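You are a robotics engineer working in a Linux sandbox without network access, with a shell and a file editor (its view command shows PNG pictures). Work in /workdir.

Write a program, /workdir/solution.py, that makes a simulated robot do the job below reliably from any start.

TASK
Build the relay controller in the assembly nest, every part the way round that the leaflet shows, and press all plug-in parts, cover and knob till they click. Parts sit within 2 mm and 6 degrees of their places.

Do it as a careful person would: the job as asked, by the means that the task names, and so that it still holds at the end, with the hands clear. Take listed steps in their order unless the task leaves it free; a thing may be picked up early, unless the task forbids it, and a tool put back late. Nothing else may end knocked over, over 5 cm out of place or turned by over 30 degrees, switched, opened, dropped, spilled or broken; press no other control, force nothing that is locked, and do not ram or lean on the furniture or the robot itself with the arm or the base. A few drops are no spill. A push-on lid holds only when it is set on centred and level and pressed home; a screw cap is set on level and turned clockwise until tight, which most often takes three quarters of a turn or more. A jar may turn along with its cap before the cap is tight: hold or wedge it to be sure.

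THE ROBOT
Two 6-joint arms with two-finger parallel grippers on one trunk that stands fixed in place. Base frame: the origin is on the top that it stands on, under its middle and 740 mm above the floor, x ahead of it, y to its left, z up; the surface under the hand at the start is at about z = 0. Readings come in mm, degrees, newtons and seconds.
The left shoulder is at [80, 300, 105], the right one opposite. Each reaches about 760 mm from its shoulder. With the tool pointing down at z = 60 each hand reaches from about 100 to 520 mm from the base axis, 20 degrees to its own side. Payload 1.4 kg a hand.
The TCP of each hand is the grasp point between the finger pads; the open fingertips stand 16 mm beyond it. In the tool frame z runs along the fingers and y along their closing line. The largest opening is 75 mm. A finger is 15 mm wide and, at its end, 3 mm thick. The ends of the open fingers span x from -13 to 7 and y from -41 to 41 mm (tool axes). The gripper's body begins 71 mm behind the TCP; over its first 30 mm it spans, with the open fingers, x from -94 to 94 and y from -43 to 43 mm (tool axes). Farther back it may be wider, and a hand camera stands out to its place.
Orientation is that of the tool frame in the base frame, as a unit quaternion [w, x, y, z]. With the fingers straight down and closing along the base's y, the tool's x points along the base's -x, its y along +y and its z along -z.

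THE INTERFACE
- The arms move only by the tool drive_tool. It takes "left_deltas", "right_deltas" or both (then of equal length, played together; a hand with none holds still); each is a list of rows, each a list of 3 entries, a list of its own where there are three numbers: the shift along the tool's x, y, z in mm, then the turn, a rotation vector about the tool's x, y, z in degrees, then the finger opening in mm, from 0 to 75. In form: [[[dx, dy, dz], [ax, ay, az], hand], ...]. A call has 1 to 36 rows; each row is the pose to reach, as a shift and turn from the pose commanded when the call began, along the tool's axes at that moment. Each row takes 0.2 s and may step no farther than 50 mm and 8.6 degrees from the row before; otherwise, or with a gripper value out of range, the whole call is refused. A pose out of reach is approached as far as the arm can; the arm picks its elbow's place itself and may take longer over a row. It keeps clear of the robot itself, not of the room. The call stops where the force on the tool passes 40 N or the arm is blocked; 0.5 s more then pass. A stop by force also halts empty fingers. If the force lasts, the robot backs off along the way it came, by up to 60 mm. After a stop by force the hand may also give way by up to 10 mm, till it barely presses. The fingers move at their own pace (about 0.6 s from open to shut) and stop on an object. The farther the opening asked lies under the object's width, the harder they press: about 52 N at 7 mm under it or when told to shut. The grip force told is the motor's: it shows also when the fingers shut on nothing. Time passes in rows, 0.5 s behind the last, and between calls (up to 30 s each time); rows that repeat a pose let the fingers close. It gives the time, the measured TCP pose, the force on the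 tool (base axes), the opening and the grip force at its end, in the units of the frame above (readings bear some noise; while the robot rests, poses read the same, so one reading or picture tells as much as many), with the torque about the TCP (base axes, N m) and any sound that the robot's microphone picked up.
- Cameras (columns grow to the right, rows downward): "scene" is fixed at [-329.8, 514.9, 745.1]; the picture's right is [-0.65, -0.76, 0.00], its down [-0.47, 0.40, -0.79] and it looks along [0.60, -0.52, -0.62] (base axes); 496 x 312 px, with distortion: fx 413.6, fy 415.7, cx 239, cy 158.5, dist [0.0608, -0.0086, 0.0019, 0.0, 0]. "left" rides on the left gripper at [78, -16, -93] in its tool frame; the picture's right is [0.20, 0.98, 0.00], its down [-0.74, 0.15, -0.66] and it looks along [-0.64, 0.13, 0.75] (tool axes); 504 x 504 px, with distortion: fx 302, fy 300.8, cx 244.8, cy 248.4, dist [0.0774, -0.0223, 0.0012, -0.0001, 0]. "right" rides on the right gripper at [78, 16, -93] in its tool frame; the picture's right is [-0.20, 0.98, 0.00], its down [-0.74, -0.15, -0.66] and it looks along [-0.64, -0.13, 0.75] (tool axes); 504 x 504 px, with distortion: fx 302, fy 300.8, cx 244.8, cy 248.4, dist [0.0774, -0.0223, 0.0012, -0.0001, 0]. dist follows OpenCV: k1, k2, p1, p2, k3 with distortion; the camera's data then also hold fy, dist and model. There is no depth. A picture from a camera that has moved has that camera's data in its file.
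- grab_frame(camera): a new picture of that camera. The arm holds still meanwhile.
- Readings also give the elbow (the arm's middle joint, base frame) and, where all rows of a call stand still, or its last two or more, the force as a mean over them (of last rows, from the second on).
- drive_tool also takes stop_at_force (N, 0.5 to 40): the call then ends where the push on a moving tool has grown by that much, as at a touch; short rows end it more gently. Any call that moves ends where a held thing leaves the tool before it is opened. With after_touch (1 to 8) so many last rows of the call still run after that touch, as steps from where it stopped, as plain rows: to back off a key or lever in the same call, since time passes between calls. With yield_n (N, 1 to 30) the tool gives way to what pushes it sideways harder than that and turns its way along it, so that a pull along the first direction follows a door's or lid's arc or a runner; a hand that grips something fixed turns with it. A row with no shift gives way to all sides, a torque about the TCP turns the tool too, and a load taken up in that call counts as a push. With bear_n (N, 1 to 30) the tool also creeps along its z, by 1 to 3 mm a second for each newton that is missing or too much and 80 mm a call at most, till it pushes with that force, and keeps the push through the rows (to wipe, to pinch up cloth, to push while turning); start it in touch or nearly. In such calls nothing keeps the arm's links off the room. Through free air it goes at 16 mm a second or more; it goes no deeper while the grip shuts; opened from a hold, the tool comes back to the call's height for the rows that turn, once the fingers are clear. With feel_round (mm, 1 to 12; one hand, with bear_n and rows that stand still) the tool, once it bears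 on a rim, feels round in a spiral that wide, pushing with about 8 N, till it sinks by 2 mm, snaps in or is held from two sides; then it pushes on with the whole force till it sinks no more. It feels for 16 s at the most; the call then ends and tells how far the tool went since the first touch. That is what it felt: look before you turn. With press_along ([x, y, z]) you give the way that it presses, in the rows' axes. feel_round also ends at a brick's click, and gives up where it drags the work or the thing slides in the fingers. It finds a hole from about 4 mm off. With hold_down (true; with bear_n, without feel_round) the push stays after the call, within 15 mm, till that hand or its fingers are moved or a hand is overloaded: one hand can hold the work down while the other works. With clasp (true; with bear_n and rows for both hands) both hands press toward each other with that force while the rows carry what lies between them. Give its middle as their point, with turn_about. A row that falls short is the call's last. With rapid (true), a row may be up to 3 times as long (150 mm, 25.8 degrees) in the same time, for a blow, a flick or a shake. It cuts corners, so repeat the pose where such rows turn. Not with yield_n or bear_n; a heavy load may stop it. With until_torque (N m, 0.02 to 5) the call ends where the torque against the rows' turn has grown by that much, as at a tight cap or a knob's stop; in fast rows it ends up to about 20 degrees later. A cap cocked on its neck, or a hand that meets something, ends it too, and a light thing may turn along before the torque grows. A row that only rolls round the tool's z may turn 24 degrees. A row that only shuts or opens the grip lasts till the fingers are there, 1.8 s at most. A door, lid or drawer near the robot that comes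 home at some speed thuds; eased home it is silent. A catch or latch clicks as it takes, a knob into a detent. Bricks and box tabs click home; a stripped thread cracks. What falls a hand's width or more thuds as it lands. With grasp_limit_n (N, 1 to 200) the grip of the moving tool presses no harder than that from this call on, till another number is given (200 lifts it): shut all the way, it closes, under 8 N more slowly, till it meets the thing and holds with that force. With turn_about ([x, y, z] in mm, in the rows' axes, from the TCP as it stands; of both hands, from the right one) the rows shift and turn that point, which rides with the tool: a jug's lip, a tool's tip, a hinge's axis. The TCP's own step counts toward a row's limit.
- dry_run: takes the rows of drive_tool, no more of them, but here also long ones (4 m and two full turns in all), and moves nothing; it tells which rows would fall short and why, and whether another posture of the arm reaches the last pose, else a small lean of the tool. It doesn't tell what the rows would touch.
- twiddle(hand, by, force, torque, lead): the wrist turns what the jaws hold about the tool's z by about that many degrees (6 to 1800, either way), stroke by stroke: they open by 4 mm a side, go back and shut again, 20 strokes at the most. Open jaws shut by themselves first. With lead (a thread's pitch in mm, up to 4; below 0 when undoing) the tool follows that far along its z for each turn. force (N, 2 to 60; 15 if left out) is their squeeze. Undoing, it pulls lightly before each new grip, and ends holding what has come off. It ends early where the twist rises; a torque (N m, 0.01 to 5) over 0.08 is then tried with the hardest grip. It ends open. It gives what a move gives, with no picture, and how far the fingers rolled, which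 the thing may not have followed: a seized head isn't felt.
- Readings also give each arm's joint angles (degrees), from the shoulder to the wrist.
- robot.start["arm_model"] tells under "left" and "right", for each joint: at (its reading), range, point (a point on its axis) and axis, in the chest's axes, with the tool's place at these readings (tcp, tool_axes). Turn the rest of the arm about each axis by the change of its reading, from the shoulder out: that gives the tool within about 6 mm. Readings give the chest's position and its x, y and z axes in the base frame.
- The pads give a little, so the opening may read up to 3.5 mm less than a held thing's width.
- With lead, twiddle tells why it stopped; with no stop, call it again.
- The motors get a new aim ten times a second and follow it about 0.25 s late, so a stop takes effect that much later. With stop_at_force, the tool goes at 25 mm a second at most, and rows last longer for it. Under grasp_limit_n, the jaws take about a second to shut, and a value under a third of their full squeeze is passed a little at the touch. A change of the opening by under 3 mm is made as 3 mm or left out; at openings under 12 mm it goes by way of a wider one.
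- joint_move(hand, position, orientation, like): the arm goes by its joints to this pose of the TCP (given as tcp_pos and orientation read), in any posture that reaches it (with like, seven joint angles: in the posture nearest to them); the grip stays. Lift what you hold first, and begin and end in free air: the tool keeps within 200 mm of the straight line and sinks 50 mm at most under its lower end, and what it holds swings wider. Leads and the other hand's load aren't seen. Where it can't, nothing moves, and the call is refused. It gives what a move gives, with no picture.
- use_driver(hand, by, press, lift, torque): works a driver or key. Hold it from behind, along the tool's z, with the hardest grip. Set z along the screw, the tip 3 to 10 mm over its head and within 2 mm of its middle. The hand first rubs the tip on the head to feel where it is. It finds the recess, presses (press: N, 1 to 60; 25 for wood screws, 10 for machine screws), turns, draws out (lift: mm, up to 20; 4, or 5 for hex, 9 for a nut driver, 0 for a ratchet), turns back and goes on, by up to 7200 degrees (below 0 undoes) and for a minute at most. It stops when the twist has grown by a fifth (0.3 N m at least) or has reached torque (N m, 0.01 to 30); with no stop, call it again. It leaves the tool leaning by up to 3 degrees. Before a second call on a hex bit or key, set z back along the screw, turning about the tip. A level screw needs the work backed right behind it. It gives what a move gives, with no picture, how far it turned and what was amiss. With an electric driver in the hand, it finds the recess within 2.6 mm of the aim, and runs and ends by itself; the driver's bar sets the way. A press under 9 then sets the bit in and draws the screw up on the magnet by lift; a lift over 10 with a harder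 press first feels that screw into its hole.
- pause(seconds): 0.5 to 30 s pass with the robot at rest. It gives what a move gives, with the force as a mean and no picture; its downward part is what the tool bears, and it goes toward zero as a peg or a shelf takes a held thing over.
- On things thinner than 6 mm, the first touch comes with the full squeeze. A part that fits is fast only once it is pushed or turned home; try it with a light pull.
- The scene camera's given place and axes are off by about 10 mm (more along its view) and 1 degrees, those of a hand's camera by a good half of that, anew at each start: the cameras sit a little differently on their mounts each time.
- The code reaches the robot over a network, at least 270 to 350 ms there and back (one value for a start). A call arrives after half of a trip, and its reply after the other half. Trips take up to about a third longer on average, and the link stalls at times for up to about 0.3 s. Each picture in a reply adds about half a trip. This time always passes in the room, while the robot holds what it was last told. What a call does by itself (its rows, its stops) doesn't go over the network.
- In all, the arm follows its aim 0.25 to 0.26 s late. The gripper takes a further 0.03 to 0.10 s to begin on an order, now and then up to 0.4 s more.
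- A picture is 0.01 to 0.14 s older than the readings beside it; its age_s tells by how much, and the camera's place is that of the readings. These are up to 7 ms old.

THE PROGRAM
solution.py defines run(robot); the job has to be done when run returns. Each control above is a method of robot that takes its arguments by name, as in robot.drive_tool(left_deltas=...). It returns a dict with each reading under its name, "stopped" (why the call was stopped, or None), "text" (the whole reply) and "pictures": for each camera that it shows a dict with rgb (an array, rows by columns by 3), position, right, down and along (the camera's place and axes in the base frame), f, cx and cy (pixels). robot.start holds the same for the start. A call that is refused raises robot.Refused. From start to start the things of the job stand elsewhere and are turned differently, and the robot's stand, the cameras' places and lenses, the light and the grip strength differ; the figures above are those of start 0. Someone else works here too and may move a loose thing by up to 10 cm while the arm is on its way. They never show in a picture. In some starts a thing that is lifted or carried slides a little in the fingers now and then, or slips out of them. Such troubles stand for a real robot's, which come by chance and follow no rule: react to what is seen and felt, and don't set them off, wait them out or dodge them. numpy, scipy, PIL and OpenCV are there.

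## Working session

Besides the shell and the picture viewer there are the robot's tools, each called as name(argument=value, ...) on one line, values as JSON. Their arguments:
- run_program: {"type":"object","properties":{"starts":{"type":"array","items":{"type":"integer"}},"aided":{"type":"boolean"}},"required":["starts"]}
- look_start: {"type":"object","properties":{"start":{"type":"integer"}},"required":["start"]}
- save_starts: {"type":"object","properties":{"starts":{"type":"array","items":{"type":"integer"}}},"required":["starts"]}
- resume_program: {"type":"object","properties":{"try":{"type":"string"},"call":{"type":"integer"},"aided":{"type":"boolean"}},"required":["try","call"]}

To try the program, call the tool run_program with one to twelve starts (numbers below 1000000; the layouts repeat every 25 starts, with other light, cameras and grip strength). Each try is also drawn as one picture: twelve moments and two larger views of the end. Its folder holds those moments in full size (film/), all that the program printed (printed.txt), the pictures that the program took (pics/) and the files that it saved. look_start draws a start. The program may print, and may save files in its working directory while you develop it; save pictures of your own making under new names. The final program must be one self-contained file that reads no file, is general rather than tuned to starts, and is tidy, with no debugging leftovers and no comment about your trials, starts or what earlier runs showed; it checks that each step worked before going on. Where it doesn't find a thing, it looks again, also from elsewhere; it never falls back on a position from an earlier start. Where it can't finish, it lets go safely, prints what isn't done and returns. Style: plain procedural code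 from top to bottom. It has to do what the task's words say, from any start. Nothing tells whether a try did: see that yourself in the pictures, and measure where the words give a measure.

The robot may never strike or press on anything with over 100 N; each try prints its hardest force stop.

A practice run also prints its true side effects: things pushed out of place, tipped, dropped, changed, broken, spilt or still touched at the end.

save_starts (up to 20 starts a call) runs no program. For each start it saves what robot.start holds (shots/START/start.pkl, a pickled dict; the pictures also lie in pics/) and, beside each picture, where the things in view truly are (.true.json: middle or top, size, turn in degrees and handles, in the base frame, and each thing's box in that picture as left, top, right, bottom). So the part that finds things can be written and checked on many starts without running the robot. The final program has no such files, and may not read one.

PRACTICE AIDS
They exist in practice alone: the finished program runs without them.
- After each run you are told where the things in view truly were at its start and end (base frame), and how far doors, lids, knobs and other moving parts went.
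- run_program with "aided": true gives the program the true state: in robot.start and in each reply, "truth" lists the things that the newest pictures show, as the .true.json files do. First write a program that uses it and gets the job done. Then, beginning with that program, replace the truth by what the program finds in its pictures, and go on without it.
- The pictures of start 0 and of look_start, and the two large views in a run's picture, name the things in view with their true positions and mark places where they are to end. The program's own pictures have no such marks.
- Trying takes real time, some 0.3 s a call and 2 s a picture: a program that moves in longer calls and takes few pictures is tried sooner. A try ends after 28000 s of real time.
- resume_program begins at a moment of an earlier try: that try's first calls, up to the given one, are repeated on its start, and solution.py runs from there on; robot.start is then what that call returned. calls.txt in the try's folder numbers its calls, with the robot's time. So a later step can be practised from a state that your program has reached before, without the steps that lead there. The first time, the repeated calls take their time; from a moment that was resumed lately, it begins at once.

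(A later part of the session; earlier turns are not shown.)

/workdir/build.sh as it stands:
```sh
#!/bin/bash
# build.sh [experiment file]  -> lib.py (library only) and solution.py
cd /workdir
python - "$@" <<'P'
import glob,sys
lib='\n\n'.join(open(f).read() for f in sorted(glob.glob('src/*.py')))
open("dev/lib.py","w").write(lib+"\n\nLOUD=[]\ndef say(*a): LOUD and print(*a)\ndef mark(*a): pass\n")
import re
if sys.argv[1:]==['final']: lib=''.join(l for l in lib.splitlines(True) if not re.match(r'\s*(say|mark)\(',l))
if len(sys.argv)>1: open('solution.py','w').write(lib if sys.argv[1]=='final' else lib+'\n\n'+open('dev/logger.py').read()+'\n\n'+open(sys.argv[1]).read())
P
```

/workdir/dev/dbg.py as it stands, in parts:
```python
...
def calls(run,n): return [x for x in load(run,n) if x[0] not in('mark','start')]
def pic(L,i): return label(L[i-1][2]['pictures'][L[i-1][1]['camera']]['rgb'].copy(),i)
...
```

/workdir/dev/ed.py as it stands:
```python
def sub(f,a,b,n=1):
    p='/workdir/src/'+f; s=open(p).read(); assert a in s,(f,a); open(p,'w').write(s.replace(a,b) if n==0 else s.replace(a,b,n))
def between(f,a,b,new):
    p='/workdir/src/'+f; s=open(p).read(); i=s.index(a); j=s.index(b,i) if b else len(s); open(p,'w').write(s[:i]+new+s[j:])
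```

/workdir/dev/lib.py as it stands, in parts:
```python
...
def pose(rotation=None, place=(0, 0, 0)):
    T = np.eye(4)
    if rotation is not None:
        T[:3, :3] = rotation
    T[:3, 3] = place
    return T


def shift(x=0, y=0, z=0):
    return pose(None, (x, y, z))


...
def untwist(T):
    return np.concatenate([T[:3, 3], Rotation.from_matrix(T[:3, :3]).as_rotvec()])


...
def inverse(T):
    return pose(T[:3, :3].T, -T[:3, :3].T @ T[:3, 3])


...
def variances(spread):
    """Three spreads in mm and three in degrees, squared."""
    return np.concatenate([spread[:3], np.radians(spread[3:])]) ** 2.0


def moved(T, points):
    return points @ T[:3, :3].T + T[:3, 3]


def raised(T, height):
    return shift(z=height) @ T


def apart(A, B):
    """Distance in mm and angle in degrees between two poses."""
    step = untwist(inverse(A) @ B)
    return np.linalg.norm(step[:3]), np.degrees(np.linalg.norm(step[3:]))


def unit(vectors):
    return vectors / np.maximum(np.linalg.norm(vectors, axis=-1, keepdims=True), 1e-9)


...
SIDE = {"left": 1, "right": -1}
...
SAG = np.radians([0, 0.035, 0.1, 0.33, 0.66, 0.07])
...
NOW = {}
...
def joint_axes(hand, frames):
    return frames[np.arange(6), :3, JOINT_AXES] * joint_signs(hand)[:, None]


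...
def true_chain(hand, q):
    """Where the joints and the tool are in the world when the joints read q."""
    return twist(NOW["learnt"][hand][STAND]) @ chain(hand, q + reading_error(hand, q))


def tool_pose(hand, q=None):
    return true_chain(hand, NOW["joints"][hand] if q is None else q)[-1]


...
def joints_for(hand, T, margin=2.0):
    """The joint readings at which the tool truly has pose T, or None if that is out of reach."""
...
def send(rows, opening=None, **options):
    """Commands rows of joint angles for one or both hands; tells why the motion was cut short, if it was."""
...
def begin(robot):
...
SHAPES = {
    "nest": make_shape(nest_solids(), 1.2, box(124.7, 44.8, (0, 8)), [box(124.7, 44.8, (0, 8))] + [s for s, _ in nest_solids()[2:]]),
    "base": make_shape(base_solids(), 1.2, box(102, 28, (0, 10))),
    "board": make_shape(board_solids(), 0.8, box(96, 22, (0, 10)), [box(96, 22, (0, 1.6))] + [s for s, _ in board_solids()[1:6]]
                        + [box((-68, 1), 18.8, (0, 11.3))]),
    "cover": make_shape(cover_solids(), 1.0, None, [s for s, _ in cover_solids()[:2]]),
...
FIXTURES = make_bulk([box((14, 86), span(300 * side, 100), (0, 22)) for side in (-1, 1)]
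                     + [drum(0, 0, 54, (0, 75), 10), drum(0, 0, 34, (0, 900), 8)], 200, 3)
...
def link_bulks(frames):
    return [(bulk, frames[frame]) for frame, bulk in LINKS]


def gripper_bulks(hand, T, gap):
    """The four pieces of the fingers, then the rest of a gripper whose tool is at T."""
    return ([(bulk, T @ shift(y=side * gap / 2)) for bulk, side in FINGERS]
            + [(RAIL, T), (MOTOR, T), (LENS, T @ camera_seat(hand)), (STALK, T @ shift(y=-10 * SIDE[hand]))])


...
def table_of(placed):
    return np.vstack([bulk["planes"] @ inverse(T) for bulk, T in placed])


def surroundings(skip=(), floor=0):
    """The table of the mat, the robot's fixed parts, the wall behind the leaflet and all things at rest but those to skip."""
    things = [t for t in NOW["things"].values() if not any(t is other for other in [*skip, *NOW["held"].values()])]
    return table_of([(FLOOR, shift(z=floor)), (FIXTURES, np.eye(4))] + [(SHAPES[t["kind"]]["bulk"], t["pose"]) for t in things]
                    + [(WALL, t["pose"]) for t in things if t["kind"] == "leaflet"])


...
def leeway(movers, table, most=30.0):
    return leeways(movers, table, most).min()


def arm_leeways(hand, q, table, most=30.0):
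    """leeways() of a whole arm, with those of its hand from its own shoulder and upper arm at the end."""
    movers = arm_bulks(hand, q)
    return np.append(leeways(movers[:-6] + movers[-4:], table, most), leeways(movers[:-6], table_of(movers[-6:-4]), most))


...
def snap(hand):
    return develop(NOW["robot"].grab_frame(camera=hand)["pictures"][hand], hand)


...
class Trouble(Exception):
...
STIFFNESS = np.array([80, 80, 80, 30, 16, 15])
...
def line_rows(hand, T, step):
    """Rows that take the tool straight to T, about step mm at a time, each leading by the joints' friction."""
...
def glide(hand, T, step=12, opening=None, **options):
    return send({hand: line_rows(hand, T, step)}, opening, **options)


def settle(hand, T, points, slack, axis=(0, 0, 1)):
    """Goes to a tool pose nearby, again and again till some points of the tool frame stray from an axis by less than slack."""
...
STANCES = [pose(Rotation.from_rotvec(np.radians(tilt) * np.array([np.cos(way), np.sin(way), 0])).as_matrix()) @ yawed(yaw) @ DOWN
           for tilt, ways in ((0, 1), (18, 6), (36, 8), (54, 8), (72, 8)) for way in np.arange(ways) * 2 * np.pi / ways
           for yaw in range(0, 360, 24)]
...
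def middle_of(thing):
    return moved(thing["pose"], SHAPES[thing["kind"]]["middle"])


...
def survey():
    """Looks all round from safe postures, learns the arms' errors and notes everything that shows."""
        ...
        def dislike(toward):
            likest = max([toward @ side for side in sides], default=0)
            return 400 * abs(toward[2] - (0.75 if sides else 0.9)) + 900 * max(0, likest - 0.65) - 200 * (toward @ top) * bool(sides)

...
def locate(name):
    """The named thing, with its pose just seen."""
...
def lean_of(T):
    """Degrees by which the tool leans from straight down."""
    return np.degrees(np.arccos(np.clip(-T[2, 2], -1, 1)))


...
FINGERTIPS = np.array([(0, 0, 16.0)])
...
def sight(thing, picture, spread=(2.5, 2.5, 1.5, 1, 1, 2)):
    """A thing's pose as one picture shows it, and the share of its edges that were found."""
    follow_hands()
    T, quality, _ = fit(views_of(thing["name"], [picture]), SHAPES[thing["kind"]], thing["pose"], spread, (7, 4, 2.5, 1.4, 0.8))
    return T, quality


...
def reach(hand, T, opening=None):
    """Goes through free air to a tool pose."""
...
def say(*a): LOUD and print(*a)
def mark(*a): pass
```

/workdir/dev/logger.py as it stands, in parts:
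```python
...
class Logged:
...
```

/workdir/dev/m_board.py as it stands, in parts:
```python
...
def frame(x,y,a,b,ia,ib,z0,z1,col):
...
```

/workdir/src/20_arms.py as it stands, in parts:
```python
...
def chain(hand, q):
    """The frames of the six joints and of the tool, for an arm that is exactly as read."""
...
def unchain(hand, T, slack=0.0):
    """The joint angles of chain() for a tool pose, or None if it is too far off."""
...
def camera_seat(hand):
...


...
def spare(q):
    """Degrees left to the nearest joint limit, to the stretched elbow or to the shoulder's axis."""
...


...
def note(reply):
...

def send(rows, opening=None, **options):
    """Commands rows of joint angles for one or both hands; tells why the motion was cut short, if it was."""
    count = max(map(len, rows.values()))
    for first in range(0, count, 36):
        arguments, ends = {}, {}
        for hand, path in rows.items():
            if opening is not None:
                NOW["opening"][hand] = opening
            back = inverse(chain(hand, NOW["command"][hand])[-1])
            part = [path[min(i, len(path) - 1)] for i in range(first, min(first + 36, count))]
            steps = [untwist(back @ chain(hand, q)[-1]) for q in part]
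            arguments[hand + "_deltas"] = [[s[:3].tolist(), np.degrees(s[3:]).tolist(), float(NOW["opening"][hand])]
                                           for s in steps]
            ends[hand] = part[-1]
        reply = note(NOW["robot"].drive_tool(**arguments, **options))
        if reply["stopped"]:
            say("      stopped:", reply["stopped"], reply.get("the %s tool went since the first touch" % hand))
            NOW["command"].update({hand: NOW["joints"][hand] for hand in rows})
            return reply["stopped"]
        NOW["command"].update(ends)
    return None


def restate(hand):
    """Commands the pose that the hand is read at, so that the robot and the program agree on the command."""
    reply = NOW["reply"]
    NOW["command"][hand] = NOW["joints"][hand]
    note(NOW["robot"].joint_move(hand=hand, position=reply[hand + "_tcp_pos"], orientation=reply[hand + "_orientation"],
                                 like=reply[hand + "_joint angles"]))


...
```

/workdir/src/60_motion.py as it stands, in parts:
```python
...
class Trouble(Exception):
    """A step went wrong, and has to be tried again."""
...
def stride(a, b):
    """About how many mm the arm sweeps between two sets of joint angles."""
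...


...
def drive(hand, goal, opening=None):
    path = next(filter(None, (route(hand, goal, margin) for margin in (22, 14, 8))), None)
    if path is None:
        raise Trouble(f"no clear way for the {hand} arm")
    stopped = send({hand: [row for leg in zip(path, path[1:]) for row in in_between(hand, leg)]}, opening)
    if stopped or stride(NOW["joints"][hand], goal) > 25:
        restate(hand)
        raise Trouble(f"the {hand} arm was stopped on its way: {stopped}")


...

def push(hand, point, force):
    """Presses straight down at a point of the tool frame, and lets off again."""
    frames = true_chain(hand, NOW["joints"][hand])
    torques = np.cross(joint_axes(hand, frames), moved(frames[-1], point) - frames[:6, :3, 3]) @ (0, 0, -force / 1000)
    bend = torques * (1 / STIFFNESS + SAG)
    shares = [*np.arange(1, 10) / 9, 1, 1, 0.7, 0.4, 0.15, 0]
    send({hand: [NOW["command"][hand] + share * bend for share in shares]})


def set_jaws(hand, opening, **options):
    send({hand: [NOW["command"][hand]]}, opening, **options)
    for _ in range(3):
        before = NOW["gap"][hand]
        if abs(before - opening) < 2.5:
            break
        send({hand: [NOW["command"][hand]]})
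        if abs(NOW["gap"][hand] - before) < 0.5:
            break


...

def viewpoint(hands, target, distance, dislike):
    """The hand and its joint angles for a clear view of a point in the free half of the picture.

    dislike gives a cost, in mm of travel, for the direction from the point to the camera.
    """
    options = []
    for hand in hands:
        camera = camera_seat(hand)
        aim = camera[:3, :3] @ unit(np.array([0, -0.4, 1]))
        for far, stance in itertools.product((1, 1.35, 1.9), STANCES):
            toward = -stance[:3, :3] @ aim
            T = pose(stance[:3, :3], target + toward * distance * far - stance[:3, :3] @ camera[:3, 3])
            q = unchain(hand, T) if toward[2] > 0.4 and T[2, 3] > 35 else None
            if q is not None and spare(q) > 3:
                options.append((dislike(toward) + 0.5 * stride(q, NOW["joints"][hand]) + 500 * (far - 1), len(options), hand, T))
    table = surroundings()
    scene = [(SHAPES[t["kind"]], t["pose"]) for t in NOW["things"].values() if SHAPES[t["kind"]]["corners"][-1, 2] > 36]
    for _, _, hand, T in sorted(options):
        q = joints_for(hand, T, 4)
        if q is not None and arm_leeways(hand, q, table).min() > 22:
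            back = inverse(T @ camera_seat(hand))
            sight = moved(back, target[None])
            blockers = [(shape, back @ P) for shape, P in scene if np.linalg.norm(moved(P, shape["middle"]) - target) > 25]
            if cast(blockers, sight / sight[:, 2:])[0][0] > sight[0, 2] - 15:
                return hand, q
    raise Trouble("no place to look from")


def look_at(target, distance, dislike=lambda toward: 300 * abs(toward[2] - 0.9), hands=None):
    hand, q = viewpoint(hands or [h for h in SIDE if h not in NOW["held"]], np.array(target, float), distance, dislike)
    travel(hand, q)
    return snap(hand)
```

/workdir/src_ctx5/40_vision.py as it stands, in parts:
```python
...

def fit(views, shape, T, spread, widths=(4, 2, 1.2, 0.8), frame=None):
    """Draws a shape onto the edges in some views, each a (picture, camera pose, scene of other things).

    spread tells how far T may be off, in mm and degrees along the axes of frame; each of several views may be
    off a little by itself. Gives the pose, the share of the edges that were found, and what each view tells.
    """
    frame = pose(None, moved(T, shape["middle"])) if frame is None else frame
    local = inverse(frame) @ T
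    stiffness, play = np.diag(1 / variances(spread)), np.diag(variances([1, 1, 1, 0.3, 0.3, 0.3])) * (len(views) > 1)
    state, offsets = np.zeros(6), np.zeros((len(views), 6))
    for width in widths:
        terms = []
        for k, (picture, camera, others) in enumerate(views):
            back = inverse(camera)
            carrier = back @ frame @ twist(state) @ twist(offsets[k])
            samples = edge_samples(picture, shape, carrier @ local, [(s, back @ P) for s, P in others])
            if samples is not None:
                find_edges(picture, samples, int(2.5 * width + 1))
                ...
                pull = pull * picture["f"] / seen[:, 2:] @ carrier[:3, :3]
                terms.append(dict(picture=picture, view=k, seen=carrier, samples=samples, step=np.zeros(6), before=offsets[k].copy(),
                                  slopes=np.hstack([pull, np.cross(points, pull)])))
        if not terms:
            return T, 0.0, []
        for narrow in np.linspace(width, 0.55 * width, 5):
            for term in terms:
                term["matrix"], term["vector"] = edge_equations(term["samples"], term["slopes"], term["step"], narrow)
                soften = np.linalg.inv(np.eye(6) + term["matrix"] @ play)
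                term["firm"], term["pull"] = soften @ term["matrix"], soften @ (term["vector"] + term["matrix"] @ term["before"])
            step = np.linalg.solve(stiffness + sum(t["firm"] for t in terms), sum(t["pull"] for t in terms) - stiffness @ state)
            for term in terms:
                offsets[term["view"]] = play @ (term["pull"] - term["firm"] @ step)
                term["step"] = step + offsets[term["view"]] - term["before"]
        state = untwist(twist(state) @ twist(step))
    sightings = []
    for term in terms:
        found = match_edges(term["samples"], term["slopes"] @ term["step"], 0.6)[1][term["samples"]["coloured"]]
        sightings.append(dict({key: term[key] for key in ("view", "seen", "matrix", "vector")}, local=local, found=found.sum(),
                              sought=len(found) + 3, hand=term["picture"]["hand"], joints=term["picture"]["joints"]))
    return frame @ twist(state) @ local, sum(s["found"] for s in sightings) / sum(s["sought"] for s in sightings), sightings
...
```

View /workdir/v/a.png

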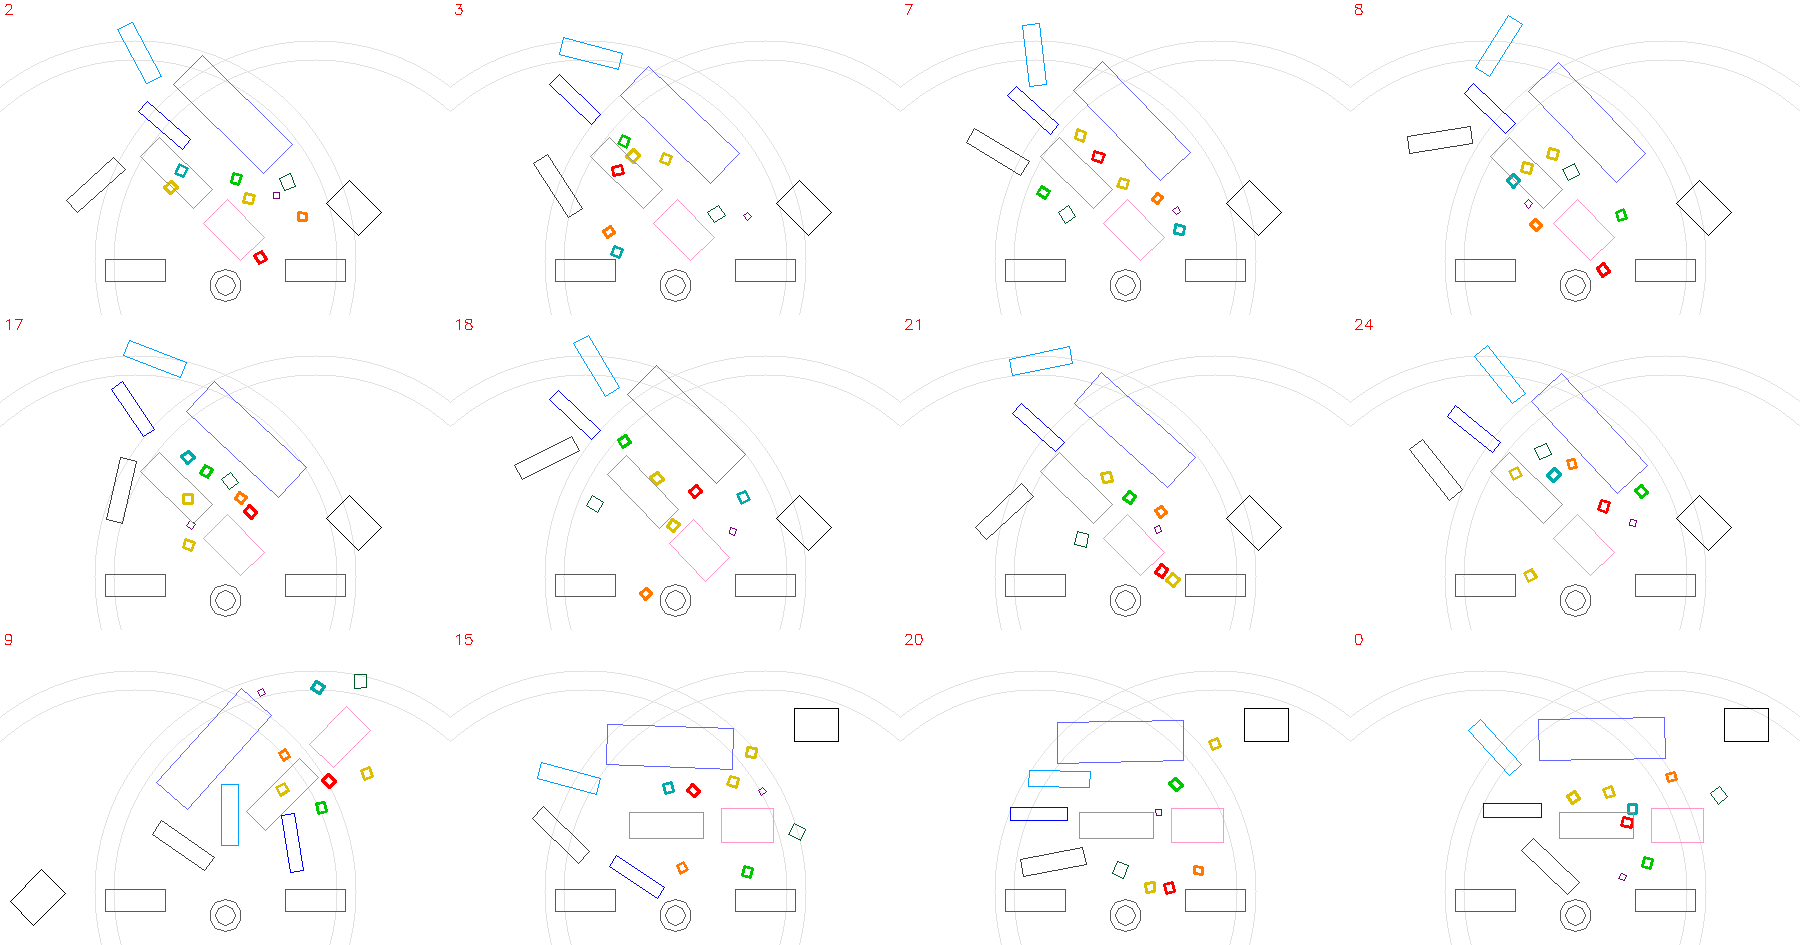

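```bash
cd /workdir; cp -r src src_ctx6; cat > exp/drag.py <<'E'
import os
def bend(hand, q, point, force):
    frames = true_chain(hand, q)
    torques = np.cross(joint_axes(hand, frames), moved(frames[-1], point) - frames[:6, :3, 3]) @ (0, 0, -force / 1000)
    return torques * (1 / STIFFNESS + SAG)
def drag(name, local, force):
    thing=locate(name); before=middle_of(thing); shape=SHAPES[thing['kind']]
    spot = moved(thing['pose'],np.array(local,float)) if local else np.append(before[:2], moved(thing['pose'],shape['corners'])[:,2].max())
    table=surroundings([thing]); own=table_of([(shape['bulk'],thing['pose'])]); opts=[]
    for hand,stance in itertools.product(SIDE,STANCES):
        way=unit(np.array([80,300*SIDE[hand],0])-spot*(1,1,0))*70
        T=shift(*spot)@stance@shift(z=-16)
        Ps=[raised(T,25),raised(T,4),shift(*way)@raised(T,4)]
        qs=[joints_for(hand,P,1) for P in Ps]
        if any(q is None for q in qs): continue
        if min(leeway(gripper_bulks(hand,P,0)+link_bulks(true_chain(hand,q))[2:],table) for P,q in zip(Ps,qs))<2: continue
        if leeway(gripper_bulks(hand,raised(T,7),0),own)<0: continue
        opts.append((lean_of(T)+2*max(0,10-min(map(spare,qs))),len(opts),hand,T,way))
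    say('drag',name,len(opts),spot)
    if not opts: return
    _,_,hand,T,way=min(opts); say(hand,lean_of(T),T[:3,:3].round(2).tolist())
    reach(hand,raised(T,25),0)
    P,q=sight(thing,snap(hand)); say('sight',q,P[:3,3]-thing['pose'][:3,3]); T=shift(*(P[:3,3]-thing['pose'][:3,3]))@T
    settle(hand,raised(T,10),FINGERTIPS,2.5)
    rows=line_rows(hand,T,4); rows+=[rows[-1]+s*bend(hand,rows[-1],FINGERTIPS[0],force) for s in (.3,.6,1,1)]
    send({hand:rows}); say('down',moved(tool_pose(hand),FINGERTIPS),NOW['reply'][hand+'_contact_force']); snap(hand)
    rows=[q+bend(hand,q,FINGERTIPS[0],force) for q in line_rows(hand,shift(*way)@tool_pose(hand),5)]
    send({hand:rows}); say('dragged',moved(tool_pose(hand),FINGERTIPS),NOW['reply'][hand+'_contact_force']); snap(hand)
    glide(hand,raised(tool_pose(hand),40))
    thing['pose']=shift(*way/2)@thing['pose']; NOW['sightings']=[s for s in NOW['sightings'] if s['thing'] is not thing]
    say('RESULT',name,way,middle_of(locate(name))-before)
def run(robot):
    n=int(os.getcwd().split('start')[-1])
    robot=Logged(robot)
    begin(robot); survey(); mark('survey')
    for job in {3:[('cover',(0,0,38.3),3),('cover',(48,10.6,38.3),3)],17:[('cover',(48,10.6,38.3),3),('cover',(0,0,38.3),6)],9:[('teal relay',None,3),('knob',None,3),('display',(0,10,20.3),3)]}[n]:
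        try: drag(*job)
        except Exception: say(_tb.format_exc())
        mark('done')
E
./build.sh exp/drag.py
```

```text
(no output)
```

run_program(starts=[3,17,9])

```text
start 3: the program ran to its end; ended at 87 s after 44 calls; force stops 0; side effects: none; picture: runs/019_start3/film.png
truly, at the start (base frame, mm): dark grey housing base middle [332.0, 391.0, 7.0], turned 33.0 degrees; blue main board middle [620.0, 334.0, 13.0], turned -134.0 degrees; yellow plug-in relay middle [432.0, 141.0, 13.0], turned -45.0 degrees; teal plug-in relay middle [112.0, 195.0, 7.0], turned -114.0 degrees; yellow plug-in relay middle [422.0, 32.0, 7.0], turned -22.0 degrees; red fuse carrier middle [384.0, 193.0, 13.0], turned 10.0 degrees; green terminal plug middle [481.0, 171.0, 7.0], turned 68.0 degrees; orange terminal plug middle [179.0, 222.0, 7.0], turned 126.0 degrees; small display board middle [238.0, -136.0, 18.0], turned 35.0 degrees; pale grey housing cover middle [772.0, 282.0, 20.0], turned -105.0 degrees; black knob middle [231.0, -240.0, 8.0], turned -138.0 degrees; finished goods bin middle [258.0, -428.0, 30.0], turned -135.0 degrees; foam kit tray middle [184.0, -28.0, 7.0], turned -135.0 degrees; controller leaflet middle [556.0, -34.0, 133.0], turned -134.0 degrees
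truly, at the end (base frame, mm): dark grey housing base middle [332.0, 391.0, 7.0], turned 33.0 degrees; blue main board middle [620.0, 334.0, 13.0], turned -134.0 degrees; yellow plug-in relay middle [432.0, 141.0, 13.0], turned -45.0 degrees; teal plug-in relay middle [112.0, 195.0, 7.0], turned -114.0 degrees; yellow plug-in relay middle [422.0, 32.0, 7.0], turned -22.0 degrees; red fuse carrier middle [384.0, 193.0, 13.0], turned 10.0 degrees; green terminal plug middle [481.0, 171.0, 7.0], turned 68.0 degrees; orange terminal plug middle [179.0, 222.0, 7.0], turned 126.0 degrees; small display board middle [238.0, -136.0, 18.0], turned 35.0 degrees; pale grey housing cover middle [724.0, 281.0, 20.0], turned -114.0 degrees; black knob middle [231.0, -240.0, 8.0], turned -138.0 degrees; foam kit tray middle [184.0, -28.0, 7.0], turned -135.0 degrees; controller leaflet middle [556.0, -34.0, 133.0], turned -134.0 degrees; finished goods bin middle [258.0, -428.0, 30.0], turned -135.0 degrees

start 17: the program ran to its end; ended at 79 s after 42 calls; force stops 0; side effects: rc cover is still touched; picture: runs/019_start17/film.png
truly, at the start (base frame, mm): dark grey housing base middle [366.0, 347.0, 7.0], turned 167.0 degrees; blue main board middle [637.0, 308.0, 13.0], turned -146.0 degrees; yellow plug-in relay middle [338.0, 125.0, 15.0], turned 3.0 degrees; teal plug-in relay middle [477.0, 125.0, 7.0], turned 130.0 degrees; yellow plug-in relay middle [185.0, 122.0, 7.0], turned 72.0 degrees; red fuse carrier middle [295.0, -84.0, 5.0], turned -42.0 degrees; green terminal plug middle [430.0, 64.0, 7.0], turned -120.0 degrees; orange terminal plug middle [342.0, -51.0, 7.0], turned -128.0 degrees; small display board middle [398.0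, -15.0, 18.0], turned -53.0 degrees; pale grey housing cover middle [805.0, 235.0, 20.0], turned 69.0 degrees; black knob middle [252.0, 115.0, 8.0], turned 140.0 degrees; finished goods bin middle [258.0, -428.0, 30.0], turned -135.0 degrees; foam kit tray middle [184.0, -28.0, 7.0], turned -135.0 degrees; controller leaflet middle [558.0, -88.0, 133.0], turned -133.0 degrees
truly, at the end (base frame, mm): dark grey housing base middle [366.0, 347.0, 7.0], turned 167.0 degrees; blue main board middle [634.0, 311.0, 13.0], turned -144.0 degrees; yellow plug-in relay middle [338.0, 125.0, 15.0], turned 3.0 degrees; teal plug-in relay middle [477.0, 125.0, 7.0], turned 130.0 degrees; yellow plug-in relay middle [185.0, 122.0, 7.0], turned 72.0 degrees; red fuse carrier middle [295.0, -84.0, 5.0], turned -42.0 degrees; green terminal plug middle [430.0, 64.0, 7.0], turned -120.0 degrees; orange terminal plug middle [342.0, -51.0, 7.0], turned -128.0 degrees; small display board middle [398.0, -15.0, 18.0], turned -53.0 degrees; pale grey housing cover middle [704.0, 237.0, 20.0], turned 69.0 degrees; black knob middle [252.0, 115.0, 8.0], turned 140.0 degrees; foam kit tray middle [184.0, -28.0, 7.0], turned -135.0 degrees; controller leaflet middle [558.0, -88.0, 133.0], turned -133.0 degrees; finished goods bin middle [258.0, -428.0, 30.0], turned -135.0 degrees

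start 9: the program ran to its end; ended at 98 s after 45 calls; force stops 0; side effects: none; picture: runs/019_start9/film.png
truly, at the start (base frame, mm): dark grey housing base middle [233.0, 141.0, 7.0], turned -125.0 degrees; blue main board middle [242.0, -224.0, 13.0], turned -171.0 degrees; yellow plug-in relay middle [421.0, -190.0, 15.0], turned -59.0 degrees; teal plug-in relay middle [761.0, -308.0, 7.0], turned 55.0 degrees; yellow plug-in relay middle [473.0, -471.0, 7.0], turned 21.0 degrees; red fuse carrier middle [448.0, -345.0, 5.0], turned -44.0 degrees; green terminal plug middle [359.0, -320.0, 7.0], turned -81.0 degrees; orange terminal plug middle [534.0, -196.0, 7.0], turned 34.0 degrees; small display board middle [781.0, -450.0, 18.0], turned -87.0 degrees; pale grey housing cover middle [335.0, -16.0, 20.0], turned -180.0 degrees; black knob middle [744.0, -120.0, 8.0], turned -59.0 degrees; foam kit tray middle [594.0, -382.0, 7.0], turned -45.0 degrees; controller leaflet middle [574.0, 59.0, 133.0], turned -42.0 degrees; rework bin middle [60.0, 626.0, 30.0], turned -45.0 degrees
truly, at the end (base frame, mm): dark grey housing base middle [233.0, 141.0, 7.0], turned -125.0 degrees; blue main board middle [242.0, -224.0, 13.0], turned -171.0 degrees; yellow plug-in relay middle [421.0, -190.0, 15.0], turned -59.0 degrees; teal plug-in relay middle [760.0, -295.0, 7.0], turned 50.0 degrees; yellow plug-in relay middle [473.0, -471.0, 7.0], turned 21.0 degrees; red fuse carrier middle [448.0, -345.0, 5.0], turned -44.0 degrees; green terminal plug middle [359.0, -320.0, 7.0], turned -81.0 degrees; small display board middle [781.0, -450.0, 18.0], turned -87.0 degrees; pale grey housing cover middle [335.0, -16.0, 20.0],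 turned -180.0 degrees; black knob middle [744.0, -120.0, 8.0], turned -59.0 degrees; foam kit tray middle [594.0, -382.0, 7.0], turned -45.0 degrees; finished goods bin middle [993.0, -308.0, 30.0], turned -45.0 degrees; controller leaflet middle [574.0, 59.0, 133.0], turned -42.0 degrees
```

```bash
cd /workdir; for s in 3 17 9; do echo == $s; cut -c1-200 runs/019_start$s/dbg.txt; done; cd dev; python - <<'E'
from dbg import *
ims=[]
for n in (3,17,9):
    L=calls(19,n)
    idx=[i+1 for i,x in enumerate(L) if x[0]=='grab_frame'][12:]
    ims+=[cv2.resize(pic(L,i),(336,336),interpolation=cv2.INTER_AREA) for i in idx[:6]]+[np.zeros((336,336,3),np.uint8)]*(6-len(idx[:6]))
cv2.imwrite('../v/a.png',np.vstack([np.hstack(ims[i:i+6]) for i in range(0,18,6)])[...,::-1])
E
```

```text
== 3
  20    26 ## survey real 52 cpu 17
  22    46    cover 1 left q 0.86 lead 2562 [761.4 282.8  -0.3] [0. 0. 1.]
  22    46 drag cover 11 [761.28 283.14  38.29]
  22    46 left 53.99999999999999 [[-0.18, -0.56, 0.81], [-0.95, 0.31, -0.0], [-0.25, -0.77, -0.59]]
  24    50 sight 0.7895994961078302 [ 1.25 -0.43  0.15]
  25    52    settled 0 [0.55 0.14 0.64]
  26    54 down [[764.73 282.97  39.78]] [-0.6, 0.4, 2.1]
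  28    58 dragged [[686.98 286.16  12.41]] [3.4, -0.2, -0.9]
  32    63    cover 1 left q 0.87 lead 3006 [742.5 285.3  -0.2] [ 0. -0.  1.]
  32    63 RESULT cover [-69.98   1.73   0.  ] [-18.52   2.26   0.  ]
  32    63 ## done real 81 cpu 19
  34    65    cover 1 left q 0.87 lead 2471 [743.1 285.5   0.3] [ 0. -0.  1.]
  34    65 drag cover 6 [739.05 236.54  38.37]
  34    65 left 54.0 [[0.29, 0.77, 0.57], [0.81, 0.12, -0.57], [-0.51, 0.63, -0.59]]
  36    73 sight 0.7803308642992586 [ 3.35 -1.76  0.72]
  37    75    settled 0 [-1.22 -0.07 -1.28]
  38    78 down [[747.4  235.47  43.21]] [7.7, 0.4, 3.8]
  40    82 dragged [[682.14 242.83  40.21]] [6.1, -1.0, 3.3]
  44    87    cover 1 left q 0.89 lead 3271 [715.1 282.4   0.4] [0. 0. 1.]
  44    87 RESULT cover [-69.68   6.71   0.  ] [-28.91  -2.87   0.  ]
  44    87 ## done real 106 cpu 21
== 17
  20    26 ## survey real 50 cpu 17
  22    46    cover 1 left q 0.89 lead 2598 [815.6 238.5   1.5] [0.01 0.01 1.  ]
  22    46 drag cover 4 [823.45 285.84  38.38]
  22    46 left 72.0 [[-0.21, -0.23, 0.95], [-0.74, 0.67, -0.0], [-0.64, -0.71, -0.31]]
  24    50 sight 0.710057066065597 [-0.07  2.41 -0.53]
  25    52    settled 0 [-1.09 -0.25 -3.47]
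  26    55 down [[826.65 286.58  42.96]] [0.0, -0.2, 2.8]
  28    59 dragged [[759.42 288.37  45.23]] [8.4, 0.3, -0.4]
  32    64    cover 1 left q 0.79 lead 327 [771.  242.9  -0.4] [-0.03  0.    1.  ]
  32    64 RESULT cover [-69.99   1.33   0.  ] [-46.76   7.14  -0.01]
  32    64 ## done real 81 cpu 18
  34    66    cover 1 left q 0.80 lead 2621 [770.  246.5   0.2] [-0.02  0.    1.  ]
  34    66 drag cover 8 [769.97 247.07  38.33]
  34    66 left 53.99999999999999 [[-0.18, -0.56, 0.81], [-0.95, 0.31, -0.0], [-0.25, -0.77, -0.59]]
  36    70 sight 0.7818464482849632 [-1.96 -2.1   0.15]
  37    72    settled 0 [-0.39  0.71 -3.55]
  38    74 down [[771.44 245.08  39.51]] [-4.2, 0.3, 7.0]
  40    78 dragged [[710.06 250.11  40.89]] [4.2, -0.4, 3.5]
  41    78 REFUSED drive_tool row 1 steps farther than a row can; nothing moved
  41    78 Traceback (most recent call last):
  File "solution.py", line 2009, in run
    try: drag(*job)
         ~~~~^^^^^^
  File "solution.py", line 2001, in drag
    glide(hand,raised(tool_pose(hand),40))
    ~~~~~^^^^^^^^^^^^^^^^^^^^^^^^^^^^^^^^^
  File "solution.py", line 1117, in glide
    return send({hand: line_rows(hand, T, step)}, opening, **options)
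  File "solution.py", line 245, in send
    reply = note(NOW["robot"].drive_tool(**arguments, **options))
                 ~~~~~~~~~~~~~~~~~~~~~~~^^^^^^^^^^^^^^^^^^^^^^^^
  File "solution.py", line 1957, in f
    try: r=getattr(s.r,name)(**k)
           ~~~~~~~~~~~~~~~~~^^^^^
    return self._answer()
           ~~~~~~~~~~~~^^
Refused: row 1 steps farther than a row can; nothing moved

  41    78 ## done real 102 cpu 19
== 9
  20    26 ## survey real 47 cpu 17
  22    46    teal relay 1 right q 0.63 lead 1 [ 754.6 -314.     5.7] [ 0.99 -0.01 -0.13]
  24    50    teal relay 2 right q 0.68 lead 84 [ 755.5 -312.6    3.7] [ 1.   -0.01  0.  ]
  24    50 drag teal relay 10 [ 743.71 -327.92   12.48]
  24    50 right 36.00000000000001 [[0.4, -0.7, 0.59], [-0.87, -0.5, -0.0], [0.29, -0.51, -0.81]]
  26    60 sight 0.11874780494090775 [-1.48  4.42  0.4 ]
  28    63    settled 1 [-0.07  0.65  1.99]
  29    65 down [[ 746.08 -323.86   17.26]] [3.9, 0.0, 3.9]
  31    69 dragged [[ 675.23 -319.96    5.88]] [7.3, -0.6, 0.3]
  35    74    teal relay 1 right q 0.82 lead 110 [ 754.1 -297.4    4.5] [ 1.    0.   -0.01]
  37    81    teal relay 2 right q 0.76 lead 166 [ 752.9 -300.8    6.2] [ 1.   -0.01  0.01]
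  37    81 RESULT teal relay [-69.94   2.94   0.  ] [-4.78 15.05  0.04]
  37    81 ## done real 95 cpu 22
  39    87    knob 1 right q 0.85 lead 1433 [ 732.  -132.    -1.4] [0. 0. 1.]
  41    89    knob 2 right q 0.85 lead 1834 [ 732.3 -132.    -0.7] [0. 0. 1.]
  41    89 drag knob 0 [ 731.75 -132.25   15.8 ]
  41    89 ## done real 102 cpu 23
  43    93    display 1 right q 0.74 lead 720 [ 760.2 -468.1   -0.7] [-0.01 -0.03  1.  ]
  45    97    display 2 right q 0.71 lead 1293 [ 759.9 -467.4   -0.4] [ 0.   -0.02  1.  ]
  45    97 drag display 0 [ 770.8  -467.08   20.25]
  45    97 ## done real 111 cpu 25
```

View /workdir/v/a.png

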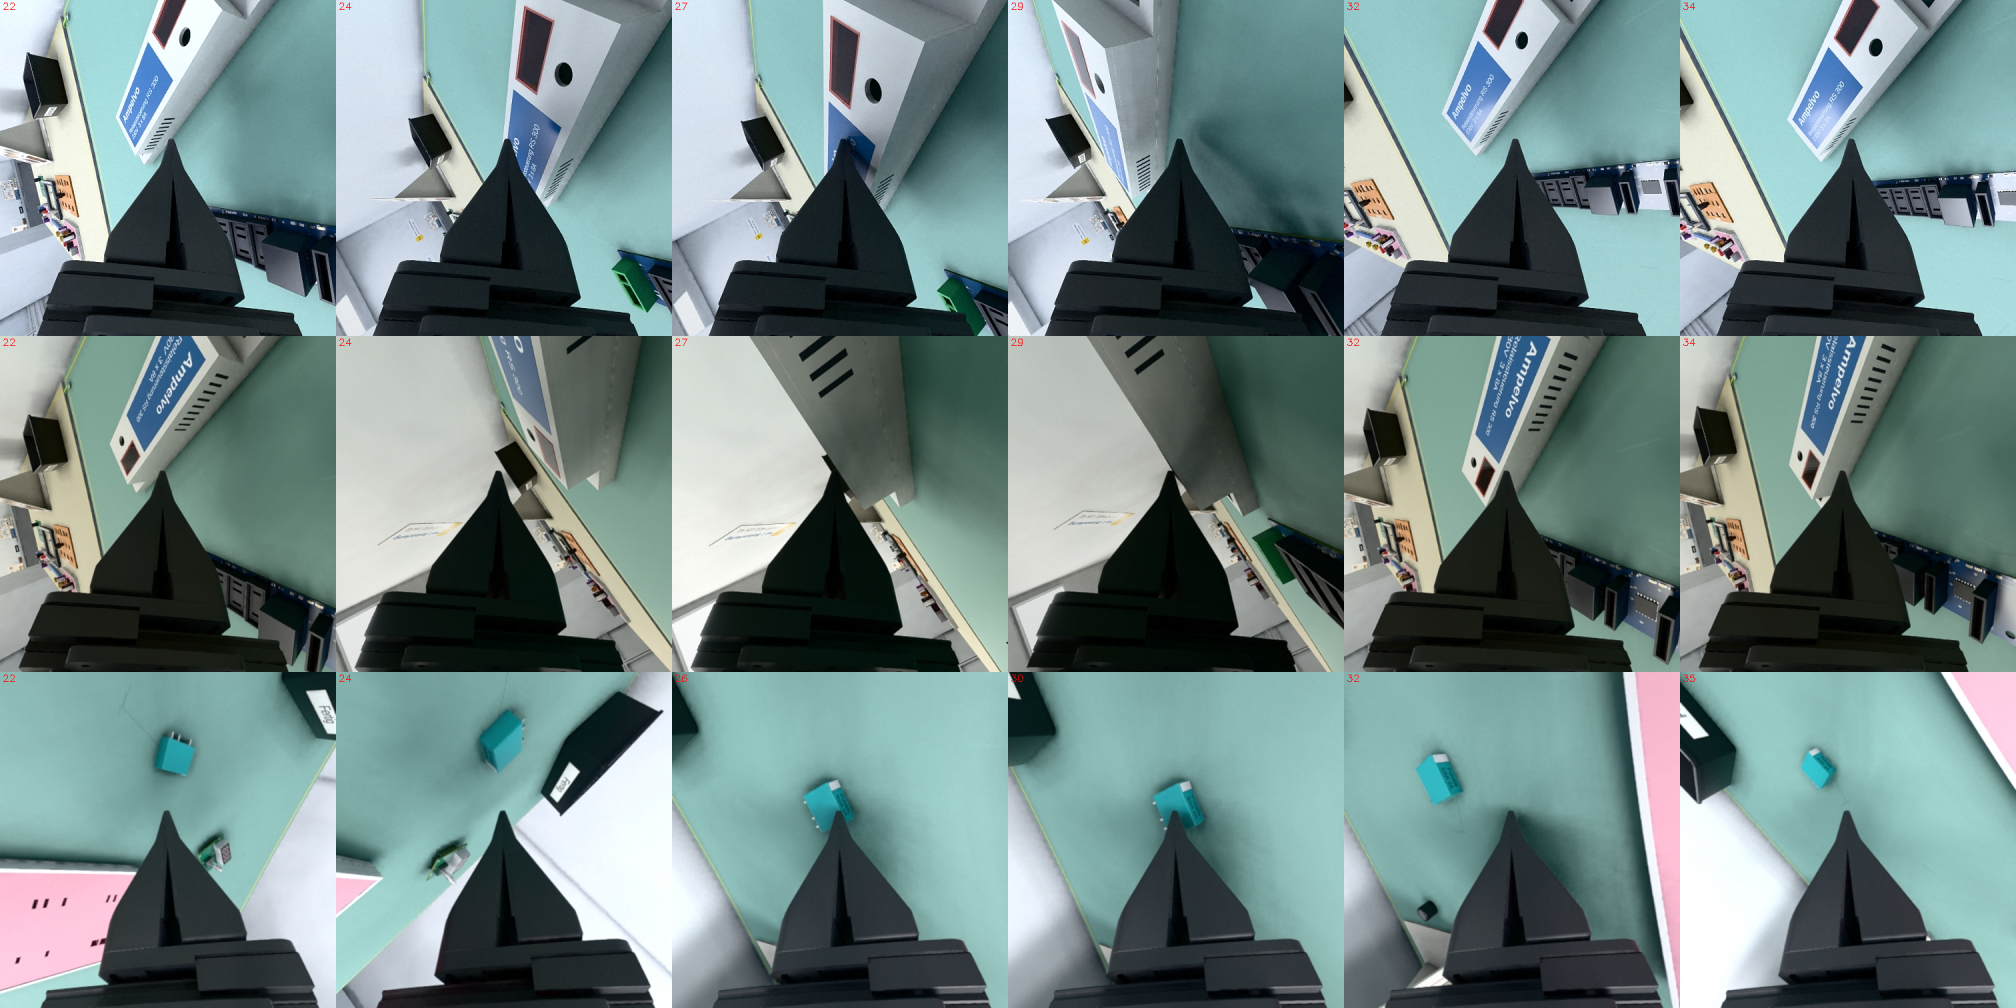

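```bash
cd /workdir/dev
python - <<'E'
from ed import *
# ---- send: lead-in rows, restate after stops
between('20_arms.py','def send(','def restate(','''def send(rows, opening=None, **options):
    """Commands rows of joint angles for one or both hands; tells why the motion was cut short, if it was."""
    for hand, path in rows.items():
        mm, degrees = apart(chain(hand, NOW["command"][hand])[-1], chain(hand, path[0])[-1])
        rows[hand] = [*np.linspace(NOW["command"][hand], path[0], int(max(mm / 45, degrees / 8)) + 2)[1:], *path[1:]]
    count = max(map(len, rows.values()))
    for first in range(0, count, 36):
        arguments, ends = {}, {}
        for hand, path in rows.items():
            if opening is not None:
                NOW["opening"][hand] = opening
            back = inverse(chain(hand, NOW["command"][hand])[-1])
            part = [path[min(i, len(path) - 1)] for i in range(first, min(first + 36, count))]
            steps = [untwist(back @ chain(hand, q)[-1]) for q in part]
            arguments[hand + "_deltas"] = [[s[:3].tolist(), np.degrees(s[3:]).tolist(), float(NOW["opening"][hand])]
                                           for s in steps]
            ends[hand] = part[-1]
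        stopped = note(NOW["robot"].drive_tool(**arguments, **options))["stopped"]
        if stopped:
            say("      stopped:", stopped)
            for hand in rows:
                restate(hand)
            return stopped
        NOW["command"].update(ends)
    return None


''')
# ---- fit with play along the ray
sub('40_vision.py','''def fit(views, shape, T, spread, widths=(4, 2, 1.2, 0.8), frame=None):''','''def fit(views, shape, T, spread, widths=(4, 2, 1.2, 0.8), frame=None, play=(1, 0)):''')
sub('40_vision.py','''    spread tells how far T may be off, in mm and degrees along the axes of frame; each of several views may be
    off a little by itself. Gives the pose, the share of the edges that were found, and what each view tells.''','''    spread tells how far T may be off, in mm and degrees along the axes of frame. play tells how many mm each of
    several views may be off by itself: in any direction, and along its line of sight.
    Gives the pose, the share of the edges that were found, and what each view tells.''')
sub('40_vision.py','''    stiffness, play = np.diag(1 / variances(spread)), np.diag(variances([1, 1, 1, 0.3, 0.3, 0.3])) * (len(views) > 1)
''','''    stiffness = np.diag(1 / variances(spread))
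    sights = [np.append(unit((inverse(frame) @ camera)[:3, 3]), (0, 0, 0)) * play[1] for _, camera, _ in views]
    plays = [np.diag(variances([play[0]] * 3 + [0.3] * 3)) * (len(views) > 1) + np.outer(sight, sight) for sight in sights]
''')
sub('40_vision.py','term["matrix"] @ play)','term["matrix"] @ plays[term["view"]])')
sub('40_vision.py','offsets[term["view"]] = play @ (','offsets[term["view"]] = plays[term["view"]] @ (')
# ---- motion
sub('60_motion.py','''    if stopped or stride(NOW["joints"][hand], goal) > 25:
        restate(hand)
''','''    if stopped or stride(NOW["joints"][hand], goal) > 25:
        restate(hand)
''')
between('60_motion.py','def push(','def set_jaws(','''def bend(hand, q, point):
    """The change of the joints' command with which a point of the tool frame presses straight down with 1 N."""
    frames = true_chain(hand, q)
    torques = np.cross(joint_axes(hand, frames), moved(frames[-1], point) - frames[:6, :3, 3]) @ (0, 0, -0.001)
    return torques * (1 / STIFFNESS + SAG)


def push(hand, point, forces):
    """Presses straight down at a point of the tool frame, with one force after the other till it clicks, and lets off again."""
    start, per_newton, reached = NOW["command"][hand], bend(hand, NOW["joints"][hand], point), 0
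    for force in forces:
        ramp = [*np.linspace(reached, force, int((force - reached) / 4) + 2)[1:], force]
        if send({hand: [start + newtons * per_newton for newtons in ramp]}):
            return
        reached = force
        say("   push", force, NOW["reply"][hand + "_contact_force"])
        if NOW["clicks"] or np.linalg.norm(NOW["reply"][hand + "_contact_force"]) > 34:
            break
    send({hand: [start + share * reached * per_newton for share in (0.7, 0.4, 0.15, 0)]})


''')
between('60_motion.py','def viewpoint(','def look_at(','''def viewpoint(hands, target, distance, dislike, avoid=()):
    """The hand and its joint angles for a clear view of a point in the free half of the picture.

    dislike gives a cost, in mm of travel, for the direction from the point to the camera.
    avoid are more (bulk, pose) to keep clear of and to look past.
    """
    options = []
    for hand in hands:
        camera = camera_seat(hand)
        aim = camera[:3, :3] @ unit(np.array([0, -0.4, 1]))
        for far, stance in itertools.product((1, 1.35, 1.9), STANCES):
            toward = -stance[:3, :3] @ aim
            T = pose(stance[:3, :3], target + toward * distance * far - stance[:3, :3] @ camera[:3, 3])
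            q = unchain(hand, T) if toward[2] > 0.4 and T[2, 3] > 35 else None
            if q is not None and spare(q) > 3:
                options.append((dislike(toward) + 0.5 * stride(q, NOW["joints"][hand]) + 500 * (far - 1), len(options), hand, T))
    table = np.vstack([surroundings(), table_of([(FIXTURES, np.eye(4)), *avoid])])
    tall = [(SHAPES[t["kind"]]["bulk"], t["pose"]) for t in NOW["things"].values() if SHAPES[t["kind"]]["corners"][-1, 2] > 36]
    blockers = table_of([(FIXTURES, np.eye(4)), *avoid] + [(bulk, P) for bulk, P in tall if np.linalg.norm((P @ bulk["middle"])[:3] - target) > 80])
    for _, _, hand, T in sorted(options):
        q, eye = joints_for(hand, T, 4), (T @ camera_seat(hand))[:, 3]
        sight = np.linspace(np.append(target + 50 * unit(eye[:3] - target), 1), eye, 30)
        if q is not None and (blockers @ sight.T).max(1).min() > 5 and arm_leeways(hand, q, table).min() > 22:
            return hand, q
    raise Trouble("no place to look from")


''')
E
python - <<'E'
from dbg import *
L=calls(18,1)
for i in (293,306): print(L[i-1][2]['text'][:700]); print()
E
```

```text
t: 531.0
left_tcp_pos: [215.1, 371.4, 199.7]
left_orientation: [0.17, -0.212, 0.962, 0.039]
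left_contact_force: [0.1, -0.7, -0.2]
left_ft_torque: [0.0, -0.03, -0.01]
left_finger_gap: 38.9
left_grip_force: 0.0
left_joint angles: [-24.5, -27.5, 0.0, 107.7, 79.7, 90.3, 0.2]
left_elbow: [-33.0, 258.0, 338.9]
right_tcp_pos: [311.3, 78.2, 56.9]
right_orientation: [-0.07, 0.724, -0.685, -0.042]
right_contact_force: [0.3, 0.8, 1.1]
right_ft_torque: [0.0, -0.01, 0.01]
right_finger_gap: 42.9
right_grip_force: 42.0
right_joint angles: [58.4, 43.1, 0.0, 60.0, 68.1, 86.9, -34.5]
right_elbow: [164.9, -129.0, 298.0]
right joints allow a turn about the tool's z of: [160.0, -80.0]
chest position: [0.0, -0.1,

t: 549.4
left_tcp_pos: [215.1, 371.4, 199.6]
left_orientation: [0.17, -0.212, 0.962, 0.039]
left_contact_force: [0.4, 0.4, 1.3]
left_ft_torque: [0.01, -0.01, -0.04]
left_finger_gap: 38.9
left_grip_force: 0.0
left_joint angles: [-24.5, -27.5, 0.0, 107.7, 79.7, 90.3, 0.3]
left_elbow: [-33.0, 258.0, 338.9]
right_tcp_pos: [311.0, 76.7, 49.9]
right_orientation: [-0.068, 0.722, -0.687, -0.046]
right_contact_force: [0.7, 1.2, 0.6]
right_ft_torque: [0.02, -0.03, 0.0]
right_finger_gap: 42.9
right_grip_force: 42.4
right_joint angles: [58.2, 42.7, 0.0, 62.1, 66.5, 86.4, -34.4]
right_elbow: [165.2, -130.9, 299.0]
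right joints allow a turn about the tool's z of: [160.0, -80.0]
chest position: [0.0, -0.1,
```

```bash
cd /workdir/dev; python - <<'E'
from dbg import *
L=calls(18,1)
for i in (293,306):
    r=L[i-1][2]; print(r['stopped']); print(r['text'][700:]); 
    rows=L[i-1][1]['right_deltas']; print([np.round(np.linalg.norm(x[0]),0) for x in rows],[np.round(np.linalg.norm(x[1]),0) for x in rows])
E
grep -h "stopped:" ../runs/018*/dbg.txt | sed 's/^ *[0-9]* *[0-9]* *//' | cut -c1-250 | sed 's/[0-9]\+/N/g' | sort | uniq -c | sort -rn
```

```text
stopped in row 11 (right hand): the arm was blocked; the commanded pose is now the measured one
 105.0]
chest axes: [[1.0, 0.0, 0.0], [0.0, 1.0, 0.0], [0.0, 0.0, 1.0]]
stops so far: 1
stopped in row 11 (right hand): the arm was blocked; the commanded pose is now the measured one
[np.float64(14.0), np.float64(27.0), np.float64(41.0), np.float64(54.0), np.float64(67.0), np.float64(80.0), np.float64(93.0), np.float64(106.0), np.float64(119.0), np.float64(119.0), np.float64(119.0), np.float64(84.0), np.float64(49.0), np.float64(18.0), np.float64(0.0)] [np.float64(2.0), np.float64(4.0), np.float64(6.0), np.float64(8.0), np.float64(10.0), np.float64(12.0), np.float64(15.0), np.float64(17.0), np.float64(19.0), np.float64(19.0), np.float64(19.0), np.float64(13.0), np.float64(7.0), np.float64(3.0), np.float64(0.0)]
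stopped in row 10 (right hand): the force on the tool passed its limit at 40 N (the readings are from after the stop); the commanded pose is now the measured one
 105.0]
chest axes: [[1.0, 0.0, 0.0], [0.0, 1.0, 0.0], [0.0, 0.0, 1.0]]
heard: snap
stops so far: 2, the hardest at 40 N
stopped in row 10 (right hand): the force on the tool passed its limit at 40 N (the readings are from after the stop); the commanded pose is now the measured one
[np.float64(14.0), np.float64(27.0), np.float64(40.0), np.float64(54.0), np.float64(67.0), np.float64(80.0), np.float64(93.0), np.float64(106.0), np.float64(119.0), np.float64(119.0), np.float64(119.0), np.float64(84.0), np.float64(48.0), np.float64(18.0), np.float64(0.0)] [np.float64(2.0), np.float64(4.0), np.float64(6.0), np.float64(8.0), np.float64(10.0), np.float64(12.0), np.float64(14.0), np.float64(16.0), np.float64(19.0), np.float64(19.0), np.float64(19.0), np.float64(13.0), np.float64(7.0), np.float64(3.0), np.float64(0.0)]
     14 stopped: stopped in row N (left hand): the force on the tool passed its limit at N N (the readings are from after the stop); the commanded pose is now the measured one None
      6 stopped: stopped in row N (left hand): the arm was blocked (hand on something outside); the commanded pose is now the measured one None
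      2 stopped: stopped in row N (right hand): the force on the tool passed its limit at N N (the readings are from after the stop); the commanded pose is now the measured one None
      2 stopped: stopped in row N (left hand): the held thing left the tool; the commanded pose is now the measured one None
      1 stopped: stopped in row N (right hand): the arm was blocked; the commanded pose is now the measured one None
      1 stopped: stopped in row N (left hand): the arm was blocked; the commanded pose is now the measured one None
```

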